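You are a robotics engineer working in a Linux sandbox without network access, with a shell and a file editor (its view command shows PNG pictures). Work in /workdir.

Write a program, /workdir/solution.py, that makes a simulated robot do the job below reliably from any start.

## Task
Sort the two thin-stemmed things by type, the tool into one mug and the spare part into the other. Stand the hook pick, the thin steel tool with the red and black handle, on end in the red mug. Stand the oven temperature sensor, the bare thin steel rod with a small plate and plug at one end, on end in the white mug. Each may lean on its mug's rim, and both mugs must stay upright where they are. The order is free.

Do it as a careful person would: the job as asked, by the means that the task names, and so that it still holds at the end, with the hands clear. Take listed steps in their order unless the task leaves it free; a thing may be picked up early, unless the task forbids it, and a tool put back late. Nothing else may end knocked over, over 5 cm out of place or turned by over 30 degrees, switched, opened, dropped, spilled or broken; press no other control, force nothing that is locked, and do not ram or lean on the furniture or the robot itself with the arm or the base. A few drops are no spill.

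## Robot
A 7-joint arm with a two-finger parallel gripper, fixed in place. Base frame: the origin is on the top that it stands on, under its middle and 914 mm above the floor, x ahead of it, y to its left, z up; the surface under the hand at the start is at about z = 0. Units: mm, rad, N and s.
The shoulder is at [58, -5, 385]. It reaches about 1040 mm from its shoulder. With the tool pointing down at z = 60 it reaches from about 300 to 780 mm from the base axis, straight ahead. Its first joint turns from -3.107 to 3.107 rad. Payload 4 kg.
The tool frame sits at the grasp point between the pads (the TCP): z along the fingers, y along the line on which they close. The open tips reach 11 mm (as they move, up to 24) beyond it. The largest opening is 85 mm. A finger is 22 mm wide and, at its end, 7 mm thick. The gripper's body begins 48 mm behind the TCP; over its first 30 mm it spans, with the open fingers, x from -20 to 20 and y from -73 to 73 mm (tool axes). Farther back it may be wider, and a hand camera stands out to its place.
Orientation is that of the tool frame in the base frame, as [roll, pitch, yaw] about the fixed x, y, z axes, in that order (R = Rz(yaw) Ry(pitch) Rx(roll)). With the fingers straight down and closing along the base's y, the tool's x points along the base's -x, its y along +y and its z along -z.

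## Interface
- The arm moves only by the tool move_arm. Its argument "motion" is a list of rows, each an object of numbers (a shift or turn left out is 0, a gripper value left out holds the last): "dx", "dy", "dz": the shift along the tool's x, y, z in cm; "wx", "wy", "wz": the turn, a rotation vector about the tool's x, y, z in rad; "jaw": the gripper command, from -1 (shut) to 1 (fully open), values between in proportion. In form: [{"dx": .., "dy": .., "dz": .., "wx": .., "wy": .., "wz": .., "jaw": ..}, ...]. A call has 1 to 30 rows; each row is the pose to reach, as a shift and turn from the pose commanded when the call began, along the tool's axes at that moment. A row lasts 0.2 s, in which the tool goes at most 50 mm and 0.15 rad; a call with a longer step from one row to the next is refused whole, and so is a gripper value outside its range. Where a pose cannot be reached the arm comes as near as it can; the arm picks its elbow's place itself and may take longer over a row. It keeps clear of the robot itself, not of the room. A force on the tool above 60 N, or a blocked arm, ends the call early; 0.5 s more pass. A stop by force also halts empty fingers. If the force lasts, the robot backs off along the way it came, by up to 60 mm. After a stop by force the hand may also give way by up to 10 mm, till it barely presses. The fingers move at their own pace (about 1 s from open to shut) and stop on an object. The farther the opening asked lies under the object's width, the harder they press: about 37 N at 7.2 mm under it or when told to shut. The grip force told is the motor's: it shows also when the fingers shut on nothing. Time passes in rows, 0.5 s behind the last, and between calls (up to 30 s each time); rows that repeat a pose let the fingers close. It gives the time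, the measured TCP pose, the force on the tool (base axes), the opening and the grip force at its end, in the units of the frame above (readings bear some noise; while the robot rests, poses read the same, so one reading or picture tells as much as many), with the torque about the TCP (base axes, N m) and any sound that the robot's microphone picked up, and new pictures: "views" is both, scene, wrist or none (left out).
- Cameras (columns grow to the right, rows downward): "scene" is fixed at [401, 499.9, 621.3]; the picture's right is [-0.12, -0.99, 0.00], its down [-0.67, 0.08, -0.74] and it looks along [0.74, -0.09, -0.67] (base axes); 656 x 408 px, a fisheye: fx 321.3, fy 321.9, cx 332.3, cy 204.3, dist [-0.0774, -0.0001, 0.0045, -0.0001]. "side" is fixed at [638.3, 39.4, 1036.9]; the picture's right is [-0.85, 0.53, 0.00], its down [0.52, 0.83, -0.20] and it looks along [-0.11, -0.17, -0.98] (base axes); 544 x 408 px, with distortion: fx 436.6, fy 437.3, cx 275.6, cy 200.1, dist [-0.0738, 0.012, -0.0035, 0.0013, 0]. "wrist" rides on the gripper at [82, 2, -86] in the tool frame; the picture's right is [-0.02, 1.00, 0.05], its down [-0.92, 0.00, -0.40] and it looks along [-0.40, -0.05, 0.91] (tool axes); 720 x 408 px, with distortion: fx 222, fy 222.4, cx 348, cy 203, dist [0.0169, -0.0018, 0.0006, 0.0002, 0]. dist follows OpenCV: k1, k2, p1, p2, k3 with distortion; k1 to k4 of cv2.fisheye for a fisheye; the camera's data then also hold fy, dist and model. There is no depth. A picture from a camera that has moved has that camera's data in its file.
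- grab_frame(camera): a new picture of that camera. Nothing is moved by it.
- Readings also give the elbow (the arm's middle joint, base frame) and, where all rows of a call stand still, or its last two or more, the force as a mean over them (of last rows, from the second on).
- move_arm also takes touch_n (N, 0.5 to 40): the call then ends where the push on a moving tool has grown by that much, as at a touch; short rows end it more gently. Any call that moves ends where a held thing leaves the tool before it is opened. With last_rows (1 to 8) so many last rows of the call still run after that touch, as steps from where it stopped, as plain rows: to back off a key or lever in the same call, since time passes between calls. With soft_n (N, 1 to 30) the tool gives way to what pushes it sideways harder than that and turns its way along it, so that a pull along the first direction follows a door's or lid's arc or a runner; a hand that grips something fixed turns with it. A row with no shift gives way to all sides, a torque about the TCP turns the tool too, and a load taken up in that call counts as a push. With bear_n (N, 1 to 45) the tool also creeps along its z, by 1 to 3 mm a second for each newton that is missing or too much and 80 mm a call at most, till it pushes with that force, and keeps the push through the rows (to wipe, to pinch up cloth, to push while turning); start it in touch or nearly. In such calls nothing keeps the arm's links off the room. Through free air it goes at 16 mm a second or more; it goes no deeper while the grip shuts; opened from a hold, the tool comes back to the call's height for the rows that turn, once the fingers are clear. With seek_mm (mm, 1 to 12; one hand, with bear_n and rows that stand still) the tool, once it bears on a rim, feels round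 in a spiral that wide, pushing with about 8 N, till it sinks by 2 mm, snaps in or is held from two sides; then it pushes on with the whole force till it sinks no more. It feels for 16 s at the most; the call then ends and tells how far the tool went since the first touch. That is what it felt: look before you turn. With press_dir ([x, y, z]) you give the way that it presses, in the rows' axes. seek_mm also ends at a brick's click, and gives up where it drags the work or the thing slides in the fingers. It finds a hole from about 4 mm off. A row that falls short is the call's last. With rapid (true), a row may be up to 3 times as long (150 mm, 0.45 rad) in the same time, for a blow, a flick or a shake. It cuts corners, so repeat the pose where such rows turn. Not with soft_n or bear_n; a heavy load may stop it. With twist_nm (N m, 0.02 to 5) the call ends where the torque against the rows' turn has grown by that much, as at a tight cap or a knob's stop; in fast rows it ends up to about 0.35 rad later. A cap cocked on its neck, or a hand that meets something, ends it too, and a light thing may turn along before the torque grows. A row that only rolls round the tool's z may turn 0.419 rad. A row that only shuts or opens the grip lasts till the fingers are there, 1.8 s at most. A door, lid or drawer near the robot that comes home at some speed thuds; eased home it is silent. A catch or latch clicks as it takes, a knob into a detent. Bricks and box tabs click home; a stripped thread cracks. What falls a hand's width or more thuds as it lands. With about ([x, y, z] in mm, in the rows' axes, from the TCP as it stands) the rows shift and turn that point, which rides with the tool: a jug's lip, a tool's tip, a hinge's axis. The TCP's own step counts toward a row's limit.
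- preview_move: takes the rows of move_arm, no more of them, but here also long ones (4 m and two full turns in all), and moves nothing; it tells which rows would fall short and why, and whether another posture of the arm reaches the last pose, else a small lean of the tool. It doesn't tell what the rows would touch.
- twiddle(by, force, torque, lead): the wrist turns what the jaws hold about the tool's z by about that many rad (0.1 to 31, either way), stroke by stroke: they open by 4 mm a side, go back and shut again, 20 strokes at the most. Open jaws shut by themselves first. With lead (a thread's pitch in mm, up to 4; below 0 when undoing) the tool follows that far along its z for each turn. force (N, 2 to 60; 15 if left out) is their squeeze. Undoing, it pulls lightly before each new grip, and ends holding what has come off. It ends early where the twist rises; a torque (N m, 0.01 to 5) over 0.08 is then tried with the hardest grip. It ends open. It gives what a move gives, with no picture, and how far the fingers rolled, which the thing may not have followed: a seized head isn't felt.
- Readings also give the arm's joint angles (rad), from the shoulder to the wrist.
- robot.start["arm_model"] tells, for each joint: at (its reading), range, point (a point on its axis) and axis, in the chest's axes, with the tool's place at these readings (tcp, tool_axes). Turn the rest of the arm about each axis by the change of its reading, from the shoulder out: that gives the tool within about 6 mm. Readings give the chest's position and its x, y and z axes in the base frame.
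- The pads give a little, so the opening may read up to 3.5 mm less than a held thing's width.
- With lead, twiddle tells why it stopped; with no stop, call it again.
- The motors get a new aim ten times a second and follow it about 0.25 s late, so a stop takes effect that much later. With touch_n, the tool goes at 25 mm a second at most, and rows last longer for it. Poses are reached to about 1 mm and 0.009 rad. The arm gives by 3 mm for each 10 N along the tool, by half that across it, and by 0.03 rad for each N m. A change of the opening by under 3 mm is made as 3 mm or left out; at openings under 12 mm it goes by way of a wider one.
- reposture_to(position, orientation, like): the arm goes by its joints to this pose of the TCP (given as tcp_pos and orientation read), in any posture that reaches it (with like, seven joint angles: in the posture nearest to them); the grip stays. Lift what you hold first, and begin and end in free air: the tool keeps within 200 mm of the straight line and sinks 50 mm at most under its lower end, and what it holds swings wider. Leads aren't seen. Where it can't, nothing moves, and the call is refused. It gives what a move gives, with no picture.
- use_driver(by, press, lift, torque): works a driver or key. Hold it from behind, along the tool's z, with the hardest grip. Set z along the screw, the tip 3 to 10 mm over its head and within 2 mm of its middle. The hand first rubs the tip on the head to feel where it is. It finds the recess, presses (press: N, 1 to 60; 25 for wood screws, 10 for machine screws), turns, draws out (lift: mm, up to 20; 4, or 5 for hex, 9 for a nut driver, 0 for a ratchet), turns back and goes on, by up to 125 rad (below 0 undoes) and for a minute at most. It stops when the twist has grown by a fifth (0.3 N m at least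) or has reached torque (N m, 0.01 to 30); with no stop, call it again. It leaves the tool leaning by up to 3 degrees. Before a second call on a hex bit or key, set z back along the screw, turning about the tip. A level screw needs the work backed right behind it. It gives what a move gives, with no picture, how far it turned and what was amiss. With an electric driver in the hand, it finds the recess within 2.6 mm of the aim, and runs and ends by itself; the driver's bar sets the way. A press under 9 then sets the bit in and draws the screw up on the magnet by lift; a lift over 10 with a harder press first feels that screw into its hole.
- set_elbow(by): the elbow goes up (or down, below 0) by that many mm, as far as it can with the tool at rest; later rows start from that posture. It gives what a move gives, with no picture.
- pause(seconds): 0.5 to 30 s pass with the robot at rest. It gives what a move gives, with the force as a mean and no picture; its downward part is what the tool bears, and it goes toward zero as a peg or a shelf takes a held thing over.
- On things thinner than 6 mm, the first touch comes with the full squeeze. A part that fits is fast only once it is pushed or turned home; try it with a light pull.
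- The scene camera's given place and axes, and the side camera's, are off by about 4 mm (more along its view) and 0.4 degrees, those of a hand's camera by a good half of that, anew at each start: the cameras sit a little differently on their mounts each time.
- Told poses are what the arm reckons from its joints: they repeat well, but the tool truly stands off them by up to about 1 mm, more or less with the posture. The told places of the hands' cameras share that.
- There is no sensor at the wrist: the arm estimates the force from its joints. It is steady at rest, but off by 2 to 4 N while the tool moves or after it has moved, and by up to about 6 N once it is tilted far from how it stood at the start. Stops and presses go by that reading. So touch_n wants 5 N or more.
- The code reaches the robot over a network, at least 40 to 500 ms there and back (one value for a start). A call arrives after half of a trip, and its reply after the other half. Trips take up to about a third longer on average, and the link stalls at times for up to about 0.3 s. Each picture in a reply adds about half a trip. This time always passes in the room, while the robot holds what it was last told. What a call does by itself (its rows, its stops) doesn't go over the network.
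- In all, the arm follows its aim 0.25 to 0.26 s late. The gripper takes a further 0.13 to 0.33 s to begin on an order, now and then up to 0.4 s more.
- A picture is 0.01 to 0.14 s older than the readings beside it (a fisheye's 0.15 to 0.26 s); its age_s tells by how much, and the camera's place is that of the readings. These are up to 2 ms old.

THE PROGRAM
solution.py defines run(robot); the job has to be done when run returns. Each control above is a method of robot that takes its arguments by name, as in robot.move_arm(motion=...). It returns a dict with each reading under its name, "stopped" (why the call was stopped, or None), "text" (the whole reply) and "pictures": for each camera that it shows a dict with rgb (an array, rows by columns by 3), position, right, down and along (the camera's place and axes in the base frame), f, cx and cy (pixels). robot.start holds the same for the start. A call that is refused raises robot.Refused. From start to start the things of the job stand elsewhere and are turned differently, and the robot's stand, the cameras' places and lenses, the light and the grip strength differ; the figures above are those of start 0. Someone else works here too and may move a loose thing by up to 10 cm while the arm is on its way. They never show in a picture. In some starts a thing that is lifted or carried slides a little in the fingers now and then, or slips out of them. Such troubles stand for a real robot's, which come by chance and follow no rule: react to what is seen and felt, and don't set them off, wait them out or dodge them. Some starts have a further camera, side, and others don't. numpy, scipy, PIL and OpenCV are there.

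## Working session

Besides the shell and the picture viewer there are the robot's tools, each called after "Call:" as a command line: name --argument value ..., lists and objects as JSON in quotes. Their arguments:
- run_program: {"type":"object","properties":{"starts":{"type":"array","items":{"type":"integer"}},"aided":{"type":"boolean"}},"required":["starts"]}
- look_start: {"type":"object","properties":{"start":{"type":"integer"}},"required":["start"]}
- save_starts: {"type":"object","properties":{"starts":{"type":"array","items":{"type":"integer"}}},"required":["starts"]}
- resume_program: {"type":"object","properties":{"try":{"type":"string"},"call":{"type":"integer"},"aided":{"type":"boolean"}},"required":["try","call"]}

Start 0 reads:
time_s: 0.0
tcp_pos: [448.2, 101.6, 363.0]
orientation: [3.14, 0.0, 3.142]
ft_force: [0.0, 0.0, 0.0]
moment: [0.0, 0.0, 0.0]
width: 85.1
grasp_force: 0.0
joint angles: [-0.323, 0.365, -0.789, 1.672, 0.272, 1.218, 2.613]
elbow: [196.0, -53.2, 779.0]
chest position: [-0.0, -0.1, 384.8]
chest axes: [[1.0, 0.0, 0.0], [0.0, 1.0, 0.0], [0.0, 0.0, 1.0]]
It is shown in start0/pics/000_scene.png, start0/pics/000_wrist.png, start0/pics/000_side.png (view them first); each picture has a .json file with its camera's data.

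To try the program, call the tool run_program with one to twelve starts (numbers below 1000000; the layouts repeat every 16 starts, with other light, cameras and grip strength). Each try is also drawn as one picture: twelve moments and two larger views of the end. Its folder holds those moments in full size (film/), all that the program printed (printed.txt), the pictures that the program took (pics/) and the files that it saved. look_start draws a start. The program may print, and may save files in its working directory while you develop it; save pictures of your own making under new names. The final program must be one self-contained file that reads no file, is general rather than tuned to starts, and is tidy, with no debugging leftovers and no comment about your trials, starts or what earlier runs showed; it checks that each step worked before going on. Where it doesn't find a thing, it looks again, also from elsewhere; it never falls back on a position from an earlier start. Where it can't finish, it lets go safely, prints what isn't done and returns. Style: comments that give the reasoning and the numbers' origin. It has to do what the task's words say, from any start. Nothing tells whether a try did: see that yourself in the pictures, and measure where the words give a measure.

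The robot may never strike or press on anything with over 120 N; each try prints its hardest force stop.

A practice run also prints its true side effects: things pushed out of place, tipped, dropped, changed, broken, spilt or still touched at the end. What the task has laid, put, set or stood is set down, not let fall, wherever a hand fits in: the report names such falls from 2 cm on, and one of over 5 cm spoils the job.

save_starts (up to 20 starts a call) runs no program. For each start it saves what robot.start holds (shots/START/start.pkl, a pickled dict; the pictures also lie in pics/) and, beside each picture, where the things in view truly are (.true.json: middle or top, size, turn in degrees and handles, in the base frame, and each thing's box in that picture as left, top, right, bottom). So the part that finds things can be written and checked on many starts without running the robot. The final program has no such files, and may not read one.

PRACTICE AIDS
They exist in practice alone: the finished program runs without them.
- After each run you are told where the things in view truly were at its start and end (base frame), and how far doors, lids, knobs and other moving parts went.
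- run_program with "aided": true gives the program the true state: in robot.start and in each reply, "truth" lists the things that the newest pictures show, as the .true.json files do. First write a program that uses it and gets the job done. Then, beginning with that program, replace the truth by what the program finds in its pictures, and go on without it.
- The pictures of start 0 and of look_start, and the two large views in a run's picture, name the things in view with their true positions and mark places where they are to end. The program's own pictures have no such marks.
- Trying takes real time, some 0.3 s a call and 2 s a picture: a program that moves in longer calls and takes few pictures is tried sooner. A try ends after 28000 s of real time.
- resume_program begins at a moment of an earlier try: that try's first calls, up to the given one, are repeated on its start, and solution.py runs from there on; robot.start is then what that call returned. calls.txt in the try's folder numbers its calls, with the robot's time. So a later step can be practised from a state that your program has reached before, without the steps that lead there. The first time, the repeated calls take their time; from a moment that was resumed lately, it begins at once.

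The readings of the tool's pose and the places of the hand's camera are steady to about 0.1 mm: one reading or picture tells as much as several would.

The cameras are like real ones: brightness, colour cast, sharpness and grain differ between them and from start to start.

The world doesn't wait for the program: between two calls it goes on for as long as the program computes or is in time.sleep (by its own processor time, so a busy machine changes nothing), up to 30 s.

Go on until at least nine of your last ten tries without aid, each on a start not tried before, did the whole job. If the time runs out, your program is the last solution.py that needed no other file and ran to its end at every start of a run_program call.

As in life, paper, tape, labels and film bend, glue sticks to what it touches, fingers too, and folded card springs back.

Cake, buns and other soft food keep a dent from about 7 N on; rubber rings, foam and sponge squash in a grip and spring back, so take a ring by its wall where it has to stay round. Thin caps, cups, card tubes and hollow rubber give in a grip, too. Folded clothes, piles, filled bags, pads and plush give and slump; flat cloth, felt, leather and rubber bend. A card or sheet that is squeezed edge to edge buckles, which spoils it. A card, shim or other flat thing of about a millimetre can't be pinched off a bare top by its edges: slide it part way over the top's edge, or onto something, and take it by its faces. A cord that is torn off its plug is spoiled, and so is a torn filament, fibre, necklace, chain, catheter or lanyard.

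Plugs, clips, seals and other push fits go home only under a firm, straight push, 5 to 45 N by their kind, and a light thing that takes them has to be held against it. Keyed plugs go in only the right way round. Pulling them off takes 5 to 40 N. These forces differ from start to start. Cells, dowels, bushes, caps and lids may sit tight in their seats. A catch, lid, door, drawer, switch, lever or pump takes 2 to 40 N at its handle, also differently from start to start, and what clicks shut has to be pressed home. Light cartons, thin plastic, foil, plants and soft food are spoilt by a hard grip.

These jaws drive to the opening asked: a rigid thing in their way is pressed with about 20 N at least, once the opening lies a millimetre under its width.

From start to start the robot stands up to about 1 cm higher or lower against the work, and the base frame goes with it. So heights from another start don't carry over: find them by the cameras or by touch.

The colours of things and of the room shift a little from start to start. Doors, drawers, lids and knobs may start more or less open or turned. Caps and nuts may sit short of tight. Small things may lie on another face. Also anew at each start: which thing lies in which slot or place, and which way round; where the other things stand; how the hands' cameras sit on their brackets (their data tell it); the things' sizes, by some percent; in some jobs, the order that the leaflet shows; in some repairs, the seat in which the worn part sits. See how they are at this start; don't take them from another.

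```bash
cd /workdir; ls -laR . | head -50; cat start0/pics/*.json; nproc; python3 -c "import cv2,scipy,numpy;print(cv2.__version__,scipy.__version__,numpy.__version__)"
```

```text
.:
total 16
drwxr-xr-x  4 agent agent 4096 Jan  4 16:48 .
drwxr-xr-x 22 root  root  4096 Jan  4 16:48 ..
drwxr-xr-x  2 agent agent 4096 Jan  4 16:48 pics
drwxr-xr-x  3 agent agent 4096 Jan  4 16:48 start0

./pics:
total 8
drwxr-xr-x 2 agent agent 4096 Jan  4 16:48 .
drwxr-xr-x 4 agent agent 4096 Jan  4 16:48 ..

./start0:
total 12
drwxr-xr-x 3 agent agent 4096 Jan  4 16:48 .
drwxr-xr-x 4 agent agent 4096 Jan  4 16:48 ..
drwxr-xr-x 2 agent agent 4096 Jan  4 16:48 pics

./start0/pics:
total 1212
drwxr-xr-x 2 agent agent   4096 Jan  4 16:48 .
drwxr-xr-x 3 agent agent   4096 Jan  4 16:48 ..
-rw-r--r-- 1 agent agent    274 Jan  1  1970 000_scene.json
-rw-r--r-- 1 agent agent 422804 Jan  1  1970 000_scene.png
-rw-r--r-- 1 agent agent    272 Jan  1  1970 000_side.json
-rw-r--r-- 1 agent agent 358498 Jan  1  1970 000_side.png
-rw-r--r-- 1 agent agent    272 Jan  1  1970 000_wrist.json
-rw-r--r-- 1 agent agent 433133 Jan  1  1970 000_wrist.png
{"position": [401.0, 499.9, 621.3], "right": [-0.1222, -0.9925, 0.0], "down": [-0.6663, 0.0821, -0.7412], "along": [0.7356, -0.0906, -0.6713], "f": 321.3, "cx": 332.3, "cy": 204.3, "fy": 321.9, "dist": [-0.0774, -0.0001, 0.0045, -0.0001], "model": "fisheye", "age_s": 0.245}{"position": [638.3, 39.4, 1036.9], "right": [-0.8463, 0.5327, 0.0], "down": [0.5221, 0.8295, -0.1985], "along": [-0.1057, -0.168, -0.9801], "f": 436.6, "cx": 275.6, "cy": 200.1, "fy": 437.3, "dist": [-0.0738, 0.012, -0.0035, 0.0013, 0], "model": "radial", "age_s": 0.087}{"position": [367.6, 103.6, 448.9], "right": [0.0177, 0.9987, -0.0468], "down": [0.9166, 0.0025, 0.3998], "along": [0.3995,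 -0.05, -0.9154], "f": 222.0, "cx": 348.0, "cy": 203.0, "fy": 222.4, "dist": [0.0169, -0.0018, 0.0006, 0.0002, 0], "model": "radial", "age_s": 0.089}2
4.12.0 1.16.1 2.3.5
```

View /workdir/start0/pics/000_scene.png

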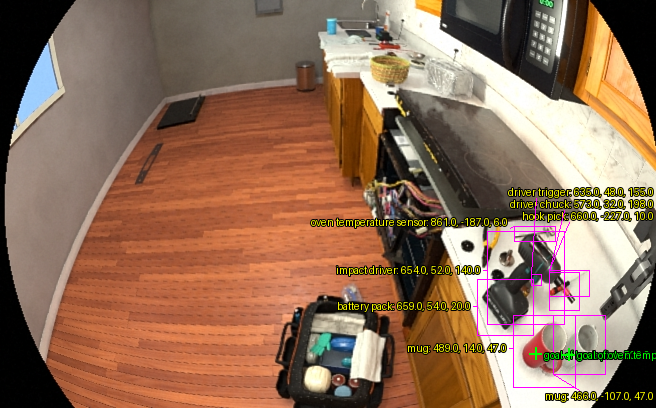

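View /workdir/start0/pics/000_wrist.png

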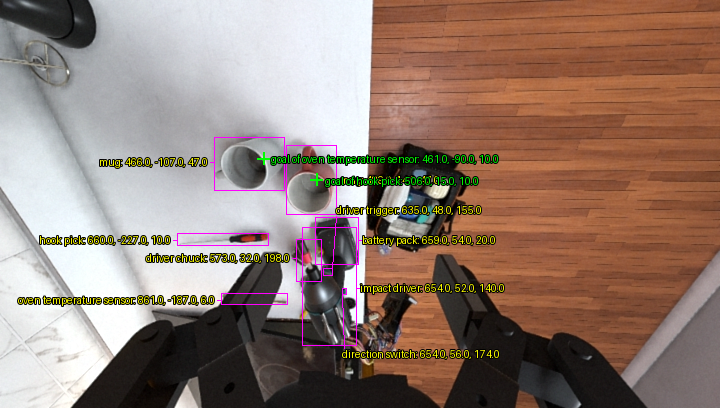

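View /workdir/start0/pics/000_side.png

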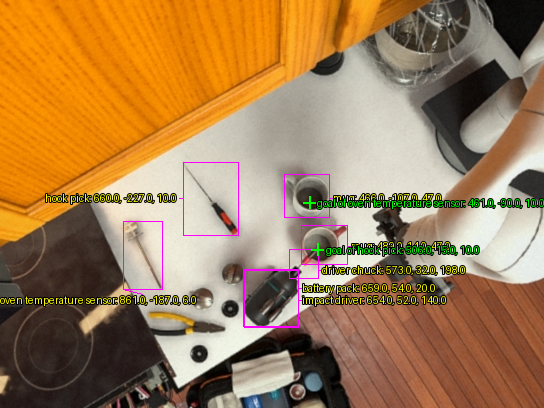

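Call:
save_starts --starts '[0,1,2,3,4,5,6,7,8,9,10,11,12,13,14,15,16,17,18,19]'

```text
shots/0: start.pkl, pics/000_scene.true.json, pics/000_wrist.true.json, pics/000_side.true.json
shots/1: start.pkl, pics/000_scene.true.json, pics/000_wrist.true.json, pics/000_side.true.json
shots/2: start.pkl, pics/000_scene.true.json, pics/000_wrist.true.json, pics/000_side.true.json
shots/3: start.pkl, pics/000_scene.true.json, pics/000_wrist.true.json, pics/000_side.true.json
shots/4: start.pkl, pics/000_scene.true.json, pics/000_wrist.true.json, pics/000_side.true.json
shots/5: start.pkl, pics/000_scene.true.json, pics/000_wrist.true.json, pics/000_side.true.json
shots/6: start.pkl, pics/000_scene.true.json, pics/000_wrist.true.json, pics/000_side.true.json
shots/7: start.pkl, pics/000_scene.true.json, pics/000_wrist.true.json, pics/000_side.true.json
shots/8: start.pkl, pics/000_scene.true.json, pics/000_wrist.true.json, pics/000_side.true.json
shots/9: start.pkl, pics/000_scene.true.json, pics/000_wrist.true.json, pics/000_side.true.json
shots/10: start.pkl, pics/000_scene.true.json, pics/000_wrist.true.json, pics/000_side.true.json
shots/11: start.pkl, pics/000_scene.true.json, pics/000_wrist.true.json, pics/000_side.true.json
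shots/12: start.pkl, pics/000_scene.true.json, pics/000_wrist.true.json, pics/000_side.true.json
shots/13: start.pkl, pics/000_scene.true.json, pics/000_wrist.true.json, pics/000_side.true.json
shots/14: start.pkl, pics/000_scene.true.json, pics/000_wrist.true.json, pics/000_side.true.json
shots/15: start.pkl, pics/000_scene.true.json, pics/000_wrist.true.json, pics/000_side.true.json
shots/16: start.pkl, pics/000_scene.true.json, pics/000_wrist.true.json, pics/000_side.true.json
shots/17: start.pkl, pics/000_scene.true.json, pics/000_wrist.true.json, pics/000_side.true.json
shots/18: start.pkl, pics/000_scene.true.json, pics/000_wrist.true.json, pics/000_side.true.json
shots/19: start.pkl, pics/000_scene.true.json, pics/000_wrist.true.json, pics/000_side.true.json
```

```bash
cd /workdir; ls -R shots/0; cat shots/0/pics/000_wrist.true.json; echo; cat shots/0/pics/000_side.true.json; echo; python3 -c "
import pickle
d=pickle.load(open('shots/0/start.pkl','rb'))
for k,v in d.items():
    if k=='pictures':
        for c,p in v.items(): print(c,{a:(b if a!='rgb' else b.shape) for a,b in p.items()})
    else: print(k,repr(v))
"
```

```text
shots/0:
pics
start.pkl

shots/0/pics:
000_scene.json
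000_scene.png
000_scene.true.json
000_side.json
000_side.png
000_side.true.json
000_wrist.json
000_wrist.png
000_wrist.true.json
{"time_s": 0.0, "things": [{"name": "hook pick", "centre": [660.0, -227.0, 10.0], "size": [217.0, 21.0, 22.0], "yaw": -84.0, "tilt": 23, "foot_top_z": [-4.0, 24.0], "box": [177, 233, 268, 245]}, {"name": "mug", "centre": [489.0, 14.0, 47.0], "size": [116.0, 78.0, 95.0], "yaw": -177.0, "tilt": 0, "foot_top_z": [0.0, 95.0], "handles": [[435.0, 12.0, 55.0]], "box": [286, 145, 336, 214]}, {"name": "oven temperature sensor", "centre": [861.0, -187.0, 6.0], "size": [175.0, 40.0, 14.0], "yaw": -93.0, "tilt": 1, "foot_top_z": [-3.0, 14.0], "box": [221, 293, 287, 304]}, {"name": "mug", "centre": [466.0, -107.0, 47.0], "size": [116.0, 78.0, 95.0], "yaw": -72.0, "tilt": 0, "foot_top_z": [0.0, 95.0], "handles": [[482.0, -158.0, 55.0]], "box": [214, 137, 284, 190]}, {"name": "driver chuck", "centre": [573.0, 32.0, 198.0], "moves": "turns", "axis": [-0.97, -0.25, 0.0], "pivot": [591.0, 36.0, 198.0], "now": -0.0, "shut_open": [0.0, 360.0], "box": [296, 239, 321, 281]}, {"name": "direction switch", "centre": [654.0, 56.0, 174.0], "handles": [[647.0, 82.0, 174.0]], "moves": "slides", "axis": [0.25, -0.97, 0.0], "now": -4.0, "shut_open": [-4.0, 4.0], "box": [342, 288, 346, 294]}, {"name": "driver trigger", "centre": [635.0, 48.0, 155.0], "handles": [[628.0, 46.0, 155.0]], "moves": "slides", "axis": [0.97, 0.25, 0.0], "now": -0.0, "shut_open": [0.0, 7.0], "box": [323, 268, 332, 275]}, {"name": "impact driver", "centre": [654.0, 52.0, 140.0], "size": [115.0, 71.0, 201.0], "yaw": -166.0, "tilt": 180, "foot_top_z": [40.0, 241.0], "box": [302, 227, 356, 345]}, {"name": "battery pack", "centre": [659.0, 54.0, 20.0], "size": [112.0, 74.0, 40.0], "yaw": -166.0, "tilt":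 180, "foot_top_z": [0.0, 40.0], "box": [315, 217, 358, 264]}]}
{"time_s": 0.0, "things": [{"name": "hook pick", "centre": [660.0, -227.0, 10.0], "size": [217.0, 21.0, 22.0], "yaw": -84.0, "tilt": 23, "foot_top_z": [-4.0, 24.0], "box": [183, 162, 238, 235]}, {"name": "mug", "centre": [489.0, 14.0, 47.0], "size": [116.0, 78.0, 95.0], "yaw": -177.0, "tilt": 0, "foot_top_z": [0.0, 95.0], "handles": [[435.0, 12.0, 55.0]], "box": [301, 225, 347, 264]}, {"name": "oven temperature sensor", "centre": [861.0, -187.0, 6.0], "size": [175.0, 40.0, 14.0], "yaw": -93.0, "tilt": 1, "foot_top_z": [-3.0, 14.0], "box": [123, 221, 162, 289]}, {"name": "mug", "centre": [466.0, -107.0, 47.0], "size": [116.0, 78.0, 95.0], "yaw": -72.0, "tilt": 0, "foot_top_z": [0.0, 95.0], "handles": [[482.0, -158.0, 55.0]], "box": [284, 174, 329, 217]}, {"name": "driver chuck", "centre": [573.0, 32.0, 198.0], "moves": "turns", "axis": [-0.97, -0.25, 0.0], "pivot": [591.0, 36.0, 198.0], "now": -0.0, "shut_open": [0.0, 360.0], "box": [289, 249, 318, 278]}, {"name": "direction switch", "centre": [654.0, 56.0, 174.0], "handles": [[647.0, 82.0, 174.0]], "moves": "slides", "axis": [0.25, -0.97, 0.0], "now": -4.0, "shut_open": [-4.0, 4.0]}, {"name": "driver trigger", "centre": [635.0, 48.0, 155.0], "handles": [[628.0, 46.0, 155.0]], "moves": "slides", "axis": [0.97, 0.25, 0.0], "now": -0.0, "shut_open": [0.0, 7.0]}, {"name": "impact driver", "centre": [654.0, 52.0, 140.0], "size": [115.0, 71.0, 201.0], "yaw": -166.0, "tilt": 180, "foot_top_z": [40.0, 241.0], "box": [244, 270, 298, 327]}, {"name": "battery pack", "centre": [659.0, 54.0, 20.0], "size": [112.0, 74.0, 40.0], "yaw": -166.0, "tilt": 180, "foot_top_z": [0.0, 40.0], "box": [243, 269, 298, 326]}]}
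stopped None
text 'time_s: 0.0\ntcp_pos: [448.2, 101.6, 363.0]\norientation: [3.14, 0.0, 3.142]\nft_force: [0.0, 0.0, 0.0]\nmoment: [0.0, 0.0, 0.0]\nwidth: 85.1\ngrasp_force: 0.0\njoint angles: [-0.323, 0.365, -0.789, 1.672, 0.272, 1.218, 2.613]\nelbow: [196.0, -53.2, 779.0]\nchest position: [-0.0, -0.1, 384.8]\nchest axes: [[1.0, 0.0, 0.0], [0.0, 1.0, 0.0], [0.0, 0.0, 1.0]]'
time_s 0.0
tcp_pos [448.2, 101.6, 363.0]
orientation [3.14, 0.0, 3.142]
ft_force [0.0, 0.0, 0.0]
moment [0.0, 0.0, 0.0]
width 85.1
grasp_force 0.0
joint angles [-0.323, 0.365, -0.789, 1.672, 0.272, 1.218, 2.613]
elbow [196.0, -53.2, 779.0]
chest position [-0.0, -0.1, 384.8]
chest axes [[1.0, 0.0, 0.0], [0.0, 1.0, 0.0], [0.0, 0.0, 1.0]]
scene {'position': array([401. , 499.9, 621.3]), 'right': array([-0.1222, -0.9925,  0.    ]), 'down': array([-0.6663,  0.0821, -0.7412]), 'along': array([ 0.7356, -0.0906, -0.6713]), 'f': 321.3, 'cx': 332.3, 'cy': 204.3, 'fy': 321.9, 'dist': array([-0.0774, -0.0001,  0.0045, -0.0001]), 'model': 'fisheye', 'age_s': 0.245, 'rgb': (408, 656, 3)}
wrist {'position': array([367.6, 103.6, 448.9]), 'right': array([ 0.0177,  0.9987, -0.0468]), 'down': array([0.9166, 0.0025, 0.3998]), 'along': array([ 0.3995, -0.05  , -0.9154]), 'f': 222.0, 'cx': 348.0, 'cy': 203.0, 'fy': 222.4, 'dist': array([ 0.0169, -0.0018,  0.0006,  0.0002,  0.    ]), 'model': 'radial', 'age_s': 0.089, 'rgb': (408, 720, 3)}
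side {'position': array([ 638.3,   39.4, 1036.9]), 'right': array([-0.8463,  0.5327,  0.    ]), 'down': array([ 0.5221,  0.8295, -0.1985]), 'along': array([-0.1057, -0.168 , -0.9801]), 'f': 436.6, 'cx': 275.6, 'cy': 200.1, 'fy': 437.3, 'dist': array([-0.0738,  0.012 , -0.0035,  0.0013,  0.    ]), 'model': 'radial', 'age_s': 0.087, 'rgb': (408, 544, 3)}
arm_model {'at': [-0.32219, 0.36547, -0.78837, 1.67203, 0.2721, 1.21807, 2.61293], 'range': [[-3.05433, 3.05433], [-2.19911, 2.19911], [-3.05433, 3.05433], [0.03491, 2.53073], [-3.05433, 3.05433], [-2.04204, 2.04204], [-3.05433, 3.05433]], 'point': [[60.0, 0.0, -128.3], [58.3, -5.1, 0.0], [127.6, -35.0, 196.5], [196.3, -53.2, 394.6], [362.7, 51.1, 324.3], [448.5, 101.3, 287.7], [448.3, 101.7, 120.3]], 'axis': [[0.0, 0.0, 1.0], [0.3167, 0.9485, 0.0], [-0.339, 0.1132, -0.934], [-0.405, 0.8785, 0.2534], [-0.8105, -0.4732, 0.3451], [-0.5038, 0.8638, 0.0012], [0.0003, -0.0012, 1.0]], 'slides': [False, False, False, False, False, False, False], 'tcp': [448.3, 101.9, -21.8], 'tool_axes': [[-1.0, 0.0006, 0.0003], [0.0006, 1.0, 0.0012], [-0.0003, 0.0012, -1.0]]}
```

```bash
cd /workdir; cat > tab.py <<'E'
import json,pickle,glob,sys
def truth(s):
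    T={}
    for c in ['scene','wrist','side']:
        try: j=json.load(open(f'shots/{s}/pics/000_{c}.true.json'))
        except Exception: continue
        for t in j['things']:
            T[(t['name'],tuple(t['centre']) if 'centre' in t else None)]=t
    return list(T.values())
if __name__=='__main__':
  for s in range(20):
    d=pickle.load(open(f'shots/{s}/start.pkl','rb'))
    print(s,d['tcp_pos'],d['orientation'],d['joint angles'],list(d['pictures']), d['pictures']['scene']['position'], d['pictures'].get('side',{}).get('position'), d['pictures']['wrist']['position'],d['pictures']['wrist']['f'])
    for t in truth(s):
        if 'size' in t and t['name']!='battery pack': print('    ',t['name'],t['centre'],t['size'],t['yaw'],t['tilt'],t['foot_top_z'])
E
python3 tab.py
```

```text
0 [448.2, 101.6, 363.0] [3.14, 0.0, 3.142] [-0.323, 0.365, -0.789, 1.672, 0.272, 1.218, 2.613] ['scene', 'wrist', 'side'] [401.  499.9 621.3] [ 638.3   39.4 1036.9] [367.6 103.6 448.9] 222.0
     hook pick [660.0, -227.0, 10.0] [217.0, 21.0, 22.0] -84.0 23 [-4.0, 24.0]
     mug [489.0, 14.0, 47.0] [116.0, 78.0, 95.0] -177.0 0 [0.0, 95.0]
     oven temperature sensor [861.0, -187.0, 6.0] [175.0, 40.0, 14.0] -93.0 1 [-3.0, 14.0]
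     mug [466.0, -107.0, 47.0] [116.0, 78.0, 95.0] -72.0 0 [0.0, 95.0]
     impact driver [654.0, 52.0, 140.0] [115.0, 71.0, 201.0] -166.0 180 [40.0, 241.0]
1 [491.9, -77.1, 340.8] [3.141, 0.0, -3.138] [0.415, 0.454, 0.878, 1.642, -0.368, 1.218, -2.595] ['scene', 'wrist', 'side'] [219.4 498.9 619.3] [ 453.2 -186.4 1395.6] [411.6 -76.8 423.9] 243.7
     hook pick [591.0, -237.0, 7.0] [217.0, 21.0, 22.0] -75.0 23 [-7.0, 21.0]
     mug [470.0, 67.0, 44.0] [116.0, 78.0, 95.0] -167.0 0 [-3.0, 92.0]
     oven temperature sensor [769.0, -226.0, 3.0] [175.0, 40.0, 14.0] 68.0 1 [-6.0, 12.0]
     mug [458.0, -78.0, 44.0] [116.0, 78.0, 95.0] 59.0 0 [-3.0, 92.0]
     impact driver [624.0, 31.0, 137.0] [115.0, 71.0, 201.0] -146.0 180 [37.0, 238.0]
     range knob [661.0, -73.0, 11.0] [48.0, 48.0, 29.0] -142.0 0 [-3.0, 26.0]
     knob bezel [695.0, 1.0, 1.0] [40.0, 40.0, 8.0] -132.0 0 [-3.0, 5.0]
     range knob [738.0, -53.0, 11.0] [48.0, 48.0, 29.0] 136.0 0 [-3.0, 26.0]
2 [493.1, -68.6, 340.7] [3.14, 0.002, -3.14] [0.354, 0.422, 0.745, 1.641, -0.305, 1.197, -2.679] ['scene', 'wrist', 'side'] [399.  499.4 621.4] [ 435.8  187.6 1378.4] [416.  -73.1 424.3] 241.8
     hook pick [697.0, -147.0, 9.0] [217.0, 21.0, 22.0] -58.0 23 [-5.0, 23.0]
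     mug [511.0, 90.0, 47.0] [116.0, 78.0, 95.0] -14.0 0 [-1.0, 94.0]
     oven temperature sensor [799.0, -269.0, 5.0] [175.0, 40.0, 14.0] 104.0 1 [-4.0, 14.0]
     mug [482.0, -141.0, 47.0] [116.0, 78.0, 95.0] -51.0 0 [-1.0, 94.0]
     impact driver [683.0, 115.0, 140.0] [115.0, 71.0, 201.0] -139.0 180 [40.0, 240.0]
     milk frother [355.0, -416.0, 168.0] [39.0, 39.0, 140.0] 158.0 0 [98.0, 238.0]
     range knob [744.0, -22.0, 14.0] [48.0, 48.0, 28.0] -138.0 0 [-1.0, 28.0]
     electric corkscrew [266.0, -399.0, 164.0] [48.0, 48.0, 267.0] -145.0 7 [28.0, 299.0]
3 [492.2, -76.9, 340.5] [-3.14, 0.001, 3.141] [0.48, 0.49, 0.993, 1.644, -0.429, 1.243, -2.541] ['scene', 'wrist', 'side'] [400.9 499.2 620.4] [ 791.3  101.3 1007.3] [414.  -74.7 423.6] 224.2
     hook pick [679.0, -197.0, 8.0] [217.0, 21.0, 22.0] -88.0 23 [-6.0, 22.0]
     mug [520.0, 67.0, 45.0] [116.0, 78.0, 95.0] -120.0 0 [-2.0, 93.0]
     oven temperature sensor [826.0, -271.0, 4.0] [175.0, 40.0, 14.0] 94.0 1 [-5.0, 13.0]
     mug [472.0, -145.0, 45.0] [116.0, 78.0, 95.0] -143.0 0 [-2.0, 93.0]
     impact driver [683.0, 82.0, 139.0] [115.0, 71.0, 201.0] 174.0 180 [38.0, 239.0]
     range knob [718.0, -30.0, 12.0] [50.0, 50.0, 29.0] -158.0 0 [-2.0, 27.0]
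     milk frother [320.0, -458.0, 167.0] [39.0, 39.0, 140.0] -171.0 0 [97.0, 237.0]
4 [497.6, -1.2, 340.7] [3.141, 0.0, 3.14] [-0.545, 0.489, -0.813, 1.604, 0.374, 1.211, 2.798] ['scene', 'wrist', 'side'] [221.2 499.7 621.3] [ 473.   -65.1 1076.4] [424.5  -2.2 420.7] 282.2
     hook pick [296.0, -499.0, 9.0] [217.0, 21.0, 22.0] -130.0 23 [-5.0, 23.0]
     mug [291.0, -214.0, 47.0] [116.0, 78.0, 95.0] 150.0 0 [-1.0, 94.0]
     oven temperature sensor [343.0, -635.0, 5.0] [175.0, 40.0, 14.0] -140.0 1 [-4.0, 14.0]
     mug [151.0, -344.0, 47.0] [116.0, 78.0, 95.0] 146.0 0 [-1.0, 94.0]
     impact driver [445.0, -262.0, 140.0] [115.0, 71.0, 201.0] 123.0 180 [40.0, 240.0]
5 [485.5, 244.1, 380.2] [3.142, 0.0, 3.14] [0.243, 0.497, -0.456, 1.339, 0.216, 1.354, 2.445] ['scene', 'wrist', 'side'] [ 50.1 498.8 618.6] [ 512.1   80.1 1041. ] [407.1 240.4 463.3] 229.2
     hook pick [679.0, -111.0, 6.0] [217.0, 21.0, 22.0] -73.0 23 [-8.0, 20.0]
     mug [507.0, 116.0, 44.0] [116.0, 78.0, 95.0] -39.0 0 [-4.0, 91.0]
     oven temperature sensor [834.0, -134.0, 2.0] [175.0, 40.0, 14.0] -104.0 1 [-7.0, 11.0]
     mug [496.0, -100.0, 44.0] [116.0, 78.0, 95.0] 121.0 0 [-4.0, 91.0]
     impact driver [638.0, 157.0, 137.0] [115.0, 71.0, 201.0] -173.0 180 [37.0, 237.0]
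6 [542.7, 24.5, 319.1] [-3.141, 0.0, 3.14] [-0.496, 0.674, -0.953, 1.484, 0.56, 1.274, 2.621] ['scene', 'wrist', 'side'] [220.4 498.8 621.3] [ 615.6  225.1 1325.9] [462.2  25.5 398.8] 291.4
     hook pick [607.0, -252.0, 9.0] [217.0, 21.0, 22.0] -93.0 23 [-6.0, 23.0]
     mug [449.0, 52.0, 46.0] [116.0, 78.0, 95.0] 118.0 0 [-1.0, 94.0]
     oven temperature sensor [699.0, -297.0, 4.0] [175.0, 40.0, 14.0] 67.0 1 [-4.0, 13.0]
     mug [390.0, -101.0, 46.0] [116.0, 78.0, 95.0] 159.0 0 [-1.0, 94.0]
     impact driver [609.0, 11.0, 139.0] [115.0, 71.0, 201.0] -143.0 180 [39.0, 240.0]
     knob bezel [693.0, -21.0, 3.0] [40.0, 40.0, 8.0] -134.0 0 [-1.0, 7.0]
     range knob [676.0, -118.0, 13.0] [50.0, 50.0, 28.0] -132.0 0 [-1.0, 27.0]
     range knob [734.0, -76.0, 13.0] [50.0, 50.0, 28.0] 134.0 0 [-1.0, 27.0]
     pliers [794.0, -56.0, 5.0] [181.0, 39.0, 17.0] 140.0 0 [-3.0, 13.0]
     knob bezel [820.0, -15.0, 3.0] [40.0, 40.0, 8.0] -149.0 0 [-1.0, 7.0]
7 [294.5, -336.0, 353.0] [3.141, 0.0, -3.142] [-0.885, 0.291, 0.103, 1.689, -0.031, 1.162, -2.145] ['scene', 'wrist', 'side'] [ 399.2 -499.7  614.3] [ 540.1 -459.3 1026.8] [ 218.9 -332.8  438.4] 294.1
     hook pick [215.0, -540.0, 3.0] [217.0, 21.0, 22.0] -134.0 23 [-11.0, 17.0]
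     mug [271.0, -251.0, 40.0] [116.0, 78.0, 95.0] 127.0 0 [-7.0, 88.0]
     oven temperature sensor [358.0, -678.0, -1.0] [175.0, 40.0, 14.0] 112.0 1 [-11.0, 8.0]
     mug [117.0, -366.0, 40.0] [116.0, 78.0, 95.0] 108.0 0 [-7.0, 88.0]
     impact driver [405.0, -334.0, 133.0] [115.0, 71.0, 201.0] 163.0 180 [33.0, 234.0]
     range knob [410.0, -459.0, 7.0] [48.0, 48.0, 29.0] 165.0 0 [-7.0, 22.0]
     knob bezel [453.0, -438.0, -3.0] [40.0, 40.0, 8.0] -180.0 0 [-7.0, 1.0]
     range knob [429.0, -550.0, 7.0] [48.0, 48.0, 29.0] 105.0 0 [-7.0, 22.0]
     knob bezel [535.0, -461.0, -3.0] [40.0, 40.0, 8.0] -140.0 0 [-7.0, 1.0]
8 [497.1, -26.2, 340.4] [3.141, 0.0, 3.141] [0.424, 0.414, 0.7, 1.641, -0.283, 1.19, -2.801] ['scene', 'wrist', 'side'] [220.7 649.6 776.4] [ 476.9 -231.6 1098.1] [422.4 -27.  426.2] 261.2
     hook pick [311.0, -602.0, 5.0] [217.0, 21.0, 22.0] -130.0 23 [-9.0, 19.0]
     mug [357.0, -297.0, 42.0] [116.0, 78.0, 95.0] 123.0 0 [-5.0, 90.0]
     oven temperature sensor [295.0, -735.0, 1.0] [175.0, 40.0, 14.0] 60.0 1 [-8.0, 10.0]
     mug [155.0, -470.0, 42.0] [116.0, 78.0, 95.0] 45.0 0 [-5.0, 90.0]
     impact driver [487.0, -410.0, 136.0] [115.0, 71.0, 201.0] -177.0 180 [35.0, 236.0]
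9 [514.4, 39.8, 401.0] [-3.141, 0.002, -3.141] [-0.443, 0.49, -0.853, 1.405, 0.368, 1.408, 2.731] ['scene', 'wrist', 'side'] [399.4 498.9 618.3] [ 747.  -106.9  995.7] [440.1  38.9 482. ] 272.2
     hook pick [648.0, -253.0, 6.0] [217.0, 21.0, 22.0] -79.0 23 [-8.0, 20.0]
     mug [507.0, -25.0, 43.0] [116.0, 78.0, 95.0] -64.0 0 [-4.0, 91.0]
     oven temperature sensor [745.0, -285.0, 2.0] [175.0, 40.0, 14.0] 101.0 1 [-7.0, 10.0]
     mug [443.0, -254.0, 43.0] [116.0, 78.0, 95.0] -166.0 0 [-4.0, 91.0]
     impact driver [624.0, 11.0, 136.0] [115.0, 71.0, 201.0] 165.0 180 [36.0, 237.0]
10 [447.9, 103.9, 415.1] [-3.14, 0.0, -3.14] [-0.267, 0.302, -0.709, 1.55, 0.199, 1.365, 2.683] ['scene', 'wrist', 'side'] [220.3 498.8 781.3] [ 607.2  108.9 1046.4] [370.4  98.3 498.2] 272.5
     hook pick [675.0, -128.0, 9.0] [217.0, 21.0, 22.0] -66.0 23 [-5.0, 23.0]
     mug [474.0, 96.0, 46.0] [116.0, 78.0, 95.0] -177.0 0 [-1.0, 94.0]
     oven temperature sensor [833.0, -194.0, 5.0] [175.0, 40.0, 14.0] 101.0 1 [-4.0, 14.0]
     mug [453.0, -46.0, 46.0] [116.0, 78.0, 95.0] 55.0 0 [-1.0, 94.0]
     impact driver [650.0, 149.0, 140.0] [115.0, 71.0, 201.0] -138.0 180 [39.0, 240.0]
11 [495.6, -52.4, 340.9] [-3.141, 0.002, -3.142] [0.417, 0.429, 0.782, 1.642, -0.321, 1.201, -2.704] ['scene', 'wrist', 'side'] [ 51.1 499.5 616.3] [ 673.   190.9 1000. ] [421.1 -57.7 426.5] 267.8
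     hook pick [656.0, -128.0, 4.0] [217.0, 21.0, 22.0] -57.0 23 [-10.0, 18.0]
     mug [475.0, 64.0, 41.0] [116.0, 78.0, 95.0] -70.0 0 [-6.0, 89.0]
     oven temperature sensor [807.0, -199.0, 0.0] [175.0, 40.0, 14.0] 79.0 1 [-9.0, 9.0]
     mug [448.0, -105.0, 41.0] [116.0, 78.0, 95.0] -174.0 0 [-6.0, 89.0]
     impact driver [652.0, 136.0, 134.0] [115.0, 71.0, 201.0] -138.0 180 [34.0, 235.0]
     range knob [684.0, 43.0, 9.0] [48.0, 48.0, 30.0] -131.0 0 [-6.0, 24.0]
     milk frother [331.0, -408.0, 163.0] [39.0, 39.0, 140.0] 137.0 0 [93.0, 233.0]
     electric corkscrew [251.0, -367.0, 158.0] [48.0, 48.0, 267.0] -131.0 7 [23.0, 294.0]
     knob bezel [722.0, 105.0, -2.0] [41.0, 41.0, 8.0] -137.0 0 [-6.0, 2.0]
     range knob [771.0, 35.0, 9.0] [48.0, 48.0, 30.0] -167.0 0 [-6.0, 24.0]
12 [472.9, -14.1, 375.1] [-3.141, 0.002, -3.14] [0.873, 0.675, 1.578, 1.66, -0.679, 1.504, -2.381] ['scene', 'wrist', 'side'] [400.9 499.3 781.4] [ 712.1   -8.3 1055.3] [398.5 -17.  460.4] 226.4
     hook pick [701.0, -162.0, 9.0] [217.0, 21.0, 22.0] -51.0 23 [-5.0, 23.0]
     mug [494.0, 21.0, 47.0] [116.0, 78.0, 95.0] 49.0 0 [-1.0, 94.0]
     oven temperature sensor [863.0, -238.0, 5.0] [175.0, 40.0, 14.0] 106.0 1 [-4.0, 14.0]
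     mug [472.0, -128.0, 47.0] [116.0, 78.0, 95.0] -177.0 0 [-1.0, 94.0]
     impact driver [659.0, 91.0, 140.0] [115.0, 71.0, 201.0] -133.0 180 [40.0, 240.0]
13 [490.9, -82.5, 340.4] [3.14, 0.0, -3.141] [0.405, 0.457, 0.883, 1.644, -0.374, 1.22, -2.581] ['scene', 'wrist', 'side'] [401.  499.4 612.6] [ 883.8   54.1 1349.9] [416.8 -78.  423. ] 265.1
     hook pick [642.0, -176.0, 0.0] [217.0, 21.0, 22.0] -63.0 23 [-14.0, 14.0]
     mug [446.0, -11.0, 38.0] [116.0, 78.0, 95.0] -122.0 0 [-10.0, 85.0]
     oven temperature sensor [846.0, -213.0, -4.0] [175.0, 40.0, 14.0] 83.0 1 [-13.0, 5.0]
     mug [432.0, -143.0, 38.0] [116.0, 78.0, 95.0] -177.0 0 [-10.0, 85.0]
     impact driver [645.0, 90.0, 131.0] [115.0, 71.0, 201.0] -141.0 180 [31.0, 231.0]
     range knob [676.0, -11.0, 4.0] [49.0, 49.0, 28.0] -118.0 0 [-10.0, 19.0]
     milk frother [309.0, -445.0, 159.0] [39.0, 39.0, 140.0] 159.0 0 [89.0, 229.0]
     knob bezel [735.0, 43.0, -6.0] [39.0, 39.0, 8.0] -157.0 0 [-10.0, -2.0]
     range knob [777.0, -20.0, 4.0] [49.0, 49.0, 28.0] 150.0 0 [-10.0, 19.0]
14 [497.5, 16.6, 340.9] [3.141, 0.002, -3.14] [0.871, 0.749, 1.503, 1.655, -0.754, 1.461, -2.433] ['scene', 'wrist', 'side'] [ 49.4 649.  619.9] [ 460.7 -230.  1113.9] [419.6  14.4 427.4] 265.9
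     hook pick [319.0, -487.0, 7.0] [217.0, 21.0, 22.0] -124.0 23 [-7.0, 21.0]
     mug [327.0, -205.0, 44.0] [116.0, 78.0, 95.0] -53.0 0 [-3.0, 92.0]
     oven temperature sensor [381.0, -635.0, 3.0] [175.0, 40.0, 14.0] 158.0 1 [-6.0, 12.0]
     mug [146.0, -338.0, 44.0] [116.0, 78.0, 95.0] 60.0 0 [-3.0, 92.0]
     impact driver [463.0, -275.0, 138.0] [115.0, 71.0, 201.0] 168.0 180 [37.0, 238.0]
15 [487.9, 85.9, 340.7] [-3.142, 0.0, -3.141] [-0.319, 0.473, -0.766, 1.607, 0.346, 1.203, 2.623] ['scene', 'wrist', 'side'] [400.2 649.2 618.6] [ 452.7  -54.  1044.6] [413.3  90.1 421.6] 239.4
     hook pick [559.0, -212.0, 7.0] [217.0, 21.0, 22.0] -86.0 23 [-7.0, 21.0]
     mug [379.0, -43.0, 45.0] [116.0, 78.0, 95.0] -119.0 0 [-3.0, 92.0]
     oven temperature sensor [740.0, -220.0, 3.0] [175.0, 40.0, 14.0] -106.0 1 [-6.0, 12.0]
     mug [354.0, -166.0, 45.0] [116.0, 78.0, 95.0] 180.0 0 [-3.0, 92.0]
     impact driver [547.0, 41.0, 138.0] [115.0, 71.0, 201.0] -172.0 180 [38.0, 238.0]
     knob bezel [653.0, 25.0, 1.0] [39.0, 39.0, 8.0] -130.0 0 [-3.0, 5.0]
     range knob [622.0, -76.0, 12.0] [50.0, 50.0, 30.0] -149.0 0 [-3.0, 27.0]
     range knob [700.0, -27.0, 12.0] [50.0, 50.0, 30.0] 138.0 0 [-3.0, 27.0]
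     knob bezel [758.0, 53.0, 1.0] [39.0, 39.0, 8.0] -94.0 0 [-3.0, 5.0]
     pliers [757.0, -3.0, 4.0] [177.0, 38.0, 16.0] 144.0 0 [-5.0, 12.0]
16 [489.7, -88.0, 340.6] [-3.14, -0.002, -3.14] [0.449, 0.487, 0.983, 1.642, -0.422, 1.243, -2.52] ['scene', 'wrist', 'side'] [399.7 498.8 622.4] [ 668.8    5.1 1037.3] [406.8 -84.8 424.5] 236.9
     hook pick [660.0, -227.0, 10.0] [217.0, 21.0, 22.0] -84.0 23 [-4.0, 24.0]
     mug [489.0, 14.0, 47.0] [116.0, 78.0, 95.0] -177.0 0 [0.0, 95.0]
     oven temperature sensor [861.0, -187.0, 6.0] [175.0, 40.0, 14.0] -93.0 1 [-3.0, 14.0]
     mug [466.0, -107.0, 47.0] [116.0, 78.0, 95.0] -72.0 0 [0.0, 95.0]
     impact driver [654.0, 52.0, 140.0] [115.0, 71.0, 201.0] -166.0 180 [40.0, 241.0]
     range knob [705.0, -40.0, 14.0] [50.0, 50.0, 28.0] -137.0 0 [0.0, 27.0]
     knob bezel [753.0, 26.0, 4.0] [41.0, 41.0, 8.0] -131.0 0 [0.0, 8.0]
17 [504.6, 2.2, 371.3] [3.141, 0.004, -3.141] [-0.579, 0.503, -0.913, 1.517, 0.407, 1.318, 2.766] ['scene', 'wrist', 'side'] [399.5 499.  618.7] [ 759.1  -10.6 1005.4] [424.    1.4 455.8] 234.2
     hook pick [591.0, -236.0, 7.0] [217.0, 21.0, 22.0] -75.0 23 [-7.0, 21.0]
     mug [470.0, 68.0, 44.0] [116.0, 78.0, 95.0] -167.0 0 [-3.0, 92.0]
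     oven temperature sensor [769.0, -225.0, 3.0] [175.0, 40.0, 14.0] 68.0 1 [-6.0, 12.0]
     mug [458.0, -78.0, 44.0] [116.0, 78.0, 95.0] 59.0 0 [-3.0, 92.0]
     impact driver [624.0, 31.0, 137.0] [115.0, 71.0, 201.0] -146.0 180 [37.0, 238.0]
     range knob [661.0, -73.0, 11.0] [48.0, 48.0, 29.0] -142.0 0 [-3.0, 26.0]
     knob bezel [695.0, 1.0, 1.0] [40.0, 40.0, 8.0] -132.0 0 [-3.0, 5.0]
     range knob [738.0, -53.0, 11.0] [48.0, 48.0, 29.0] 136.0 0 [-3.0, 26.0]
18 [524.7, 142.4, 405.5] [3.142, 0.002, -3.141] [-0.23, 0.6, -0.969, 1.283, 0.487, 1.497, 2.456] ['scene', 'wrist', 'side'] [ 51.1 650.1 781.5] [ 504.   -11.8 1063.4] [451.1 147.5 488.6] 278.5
     hook pick [697.0, -147.0, 9.0] [217.0, 21.0, 22.0] -58.0 23 [-5.0, 23.0]
     mug [511.0, 90.0, 47.0] [116.0, 78.0, 95.0] -14.0 0 [-1.0, 94.0]
     oven temperature sensor [799.0, -269.0, 5.0] [175.0, 40.0, 14.0] 104.0 1 [-4.0, 14.0]
     mug [482.0, -141.0, 47.0] [116.0, 78.0, 95.0] -51.0 0 [-1.0, 94.0]
     impact driver [683.0, 115.0, 140.0] [115.0, 71.0, 201.0] -139.0 180 [40.0, 240.0]
19 [491.7, -76.6, 340.6] [3.142, 0.0, -3.142] [0.48, 0.489, 0.993, 1.646, -0.429, 1.243, -2.541] ['scene', 'wrist', 'side'] [ 51.  499.9 779.8] [ 739.5   60.3 1031.4] [410.7 -77.7 422. ] 241.3
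     hook pick [679.0, -197.0, 8.0] [217.0, 21.0, 22.0] -88.0 23 [-6.0, 22.0]
     mug [520.0, 67.0, 45.0] [116.0, 78.0, 95.0] -120.0 0 [-2.0, 93.0]
     oven temperature sensor [826.0, -271.0, 4.0] [175.0, 40.0, 14.0] 94.0 1 [-5.0, 13.0]
     mug [472.0, -145.0, 45.0] [116.0, 78.0, 95.0] -143.0 0 [-2.0, 93.0]
     impact driver [683.0, 82.0, 139.0] [115.0, 71.0, 201.0] 174.0 180 [38.0, 239.0]
     range knob [718.0, -30.0, 12.0] [50.0, 50.0, 29.0] -158.0 0 [-2.0, 27.0]
     milk frother [320.0, -458.0, 167.0] [39.0, 39.0, 140.0] -171.0 0 [97.0, 237.0]
```

```bash
cd /workdir; mkdir -p v; python3 -c "
import cv2,numpy as np
for c in ['wrist','side','scene']:
  for k in range(2):
    ims=[]
    for s in range(8*k,8*k+8):
        im=cv2.imread(f'shots/{s}/pics/000_{c}.png')
        cv2.putText(im,str(s),(10,30),0,1,(0,255,0),2)
        ims.append(im)
    print([i.shape for i in ims])
    cv2.imwrite(f'v/{c}{k}.png',np.vstack([np.hstack(ims[i:i+2]) for i in range(0,8,2)]))
"
```

```text
[(408, 720, 3), (408, 720, 3), (408, 720, 3), (408, 720, 3), (408, 720, 3), (408, 720, 3), (408, 720, 3), (408, 720, 3)]
[(408, 720, 3), (408, 720, 3), (408, 720, 3), (408, 720, 3), (408, 720, 3), (408, 720, 3), (408, 720, 3), (408, 720, 3)]
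[(408, 544, 3), (408, 544, 3), (408, 544, 3), (408, 544, 3), (408, 544, 3), (408, 544, 3), (408, 544, 3), (408, 544, 3)]
[(408, 544, 3), (408, 544, 3), (408, 544, 3), (408, 544, 3), (408, 544, 3), (408, 544, 3), (408, 544, 3), (408, 544, 3)]
[(408, 656, 3), (408, 656, 3), (408, 656, 3), (408, 656, 3), (408, 656, 3), (408, 656, 3), (408, 656, 3), (408, 656, 3)]
[(408, 656, 3), (408, 656, 3), (408, 656, 3), (408, 656, 3), (408, 656, 3), (408, 656, 3), (408, 656, 3), (408, 656, 3)]
```

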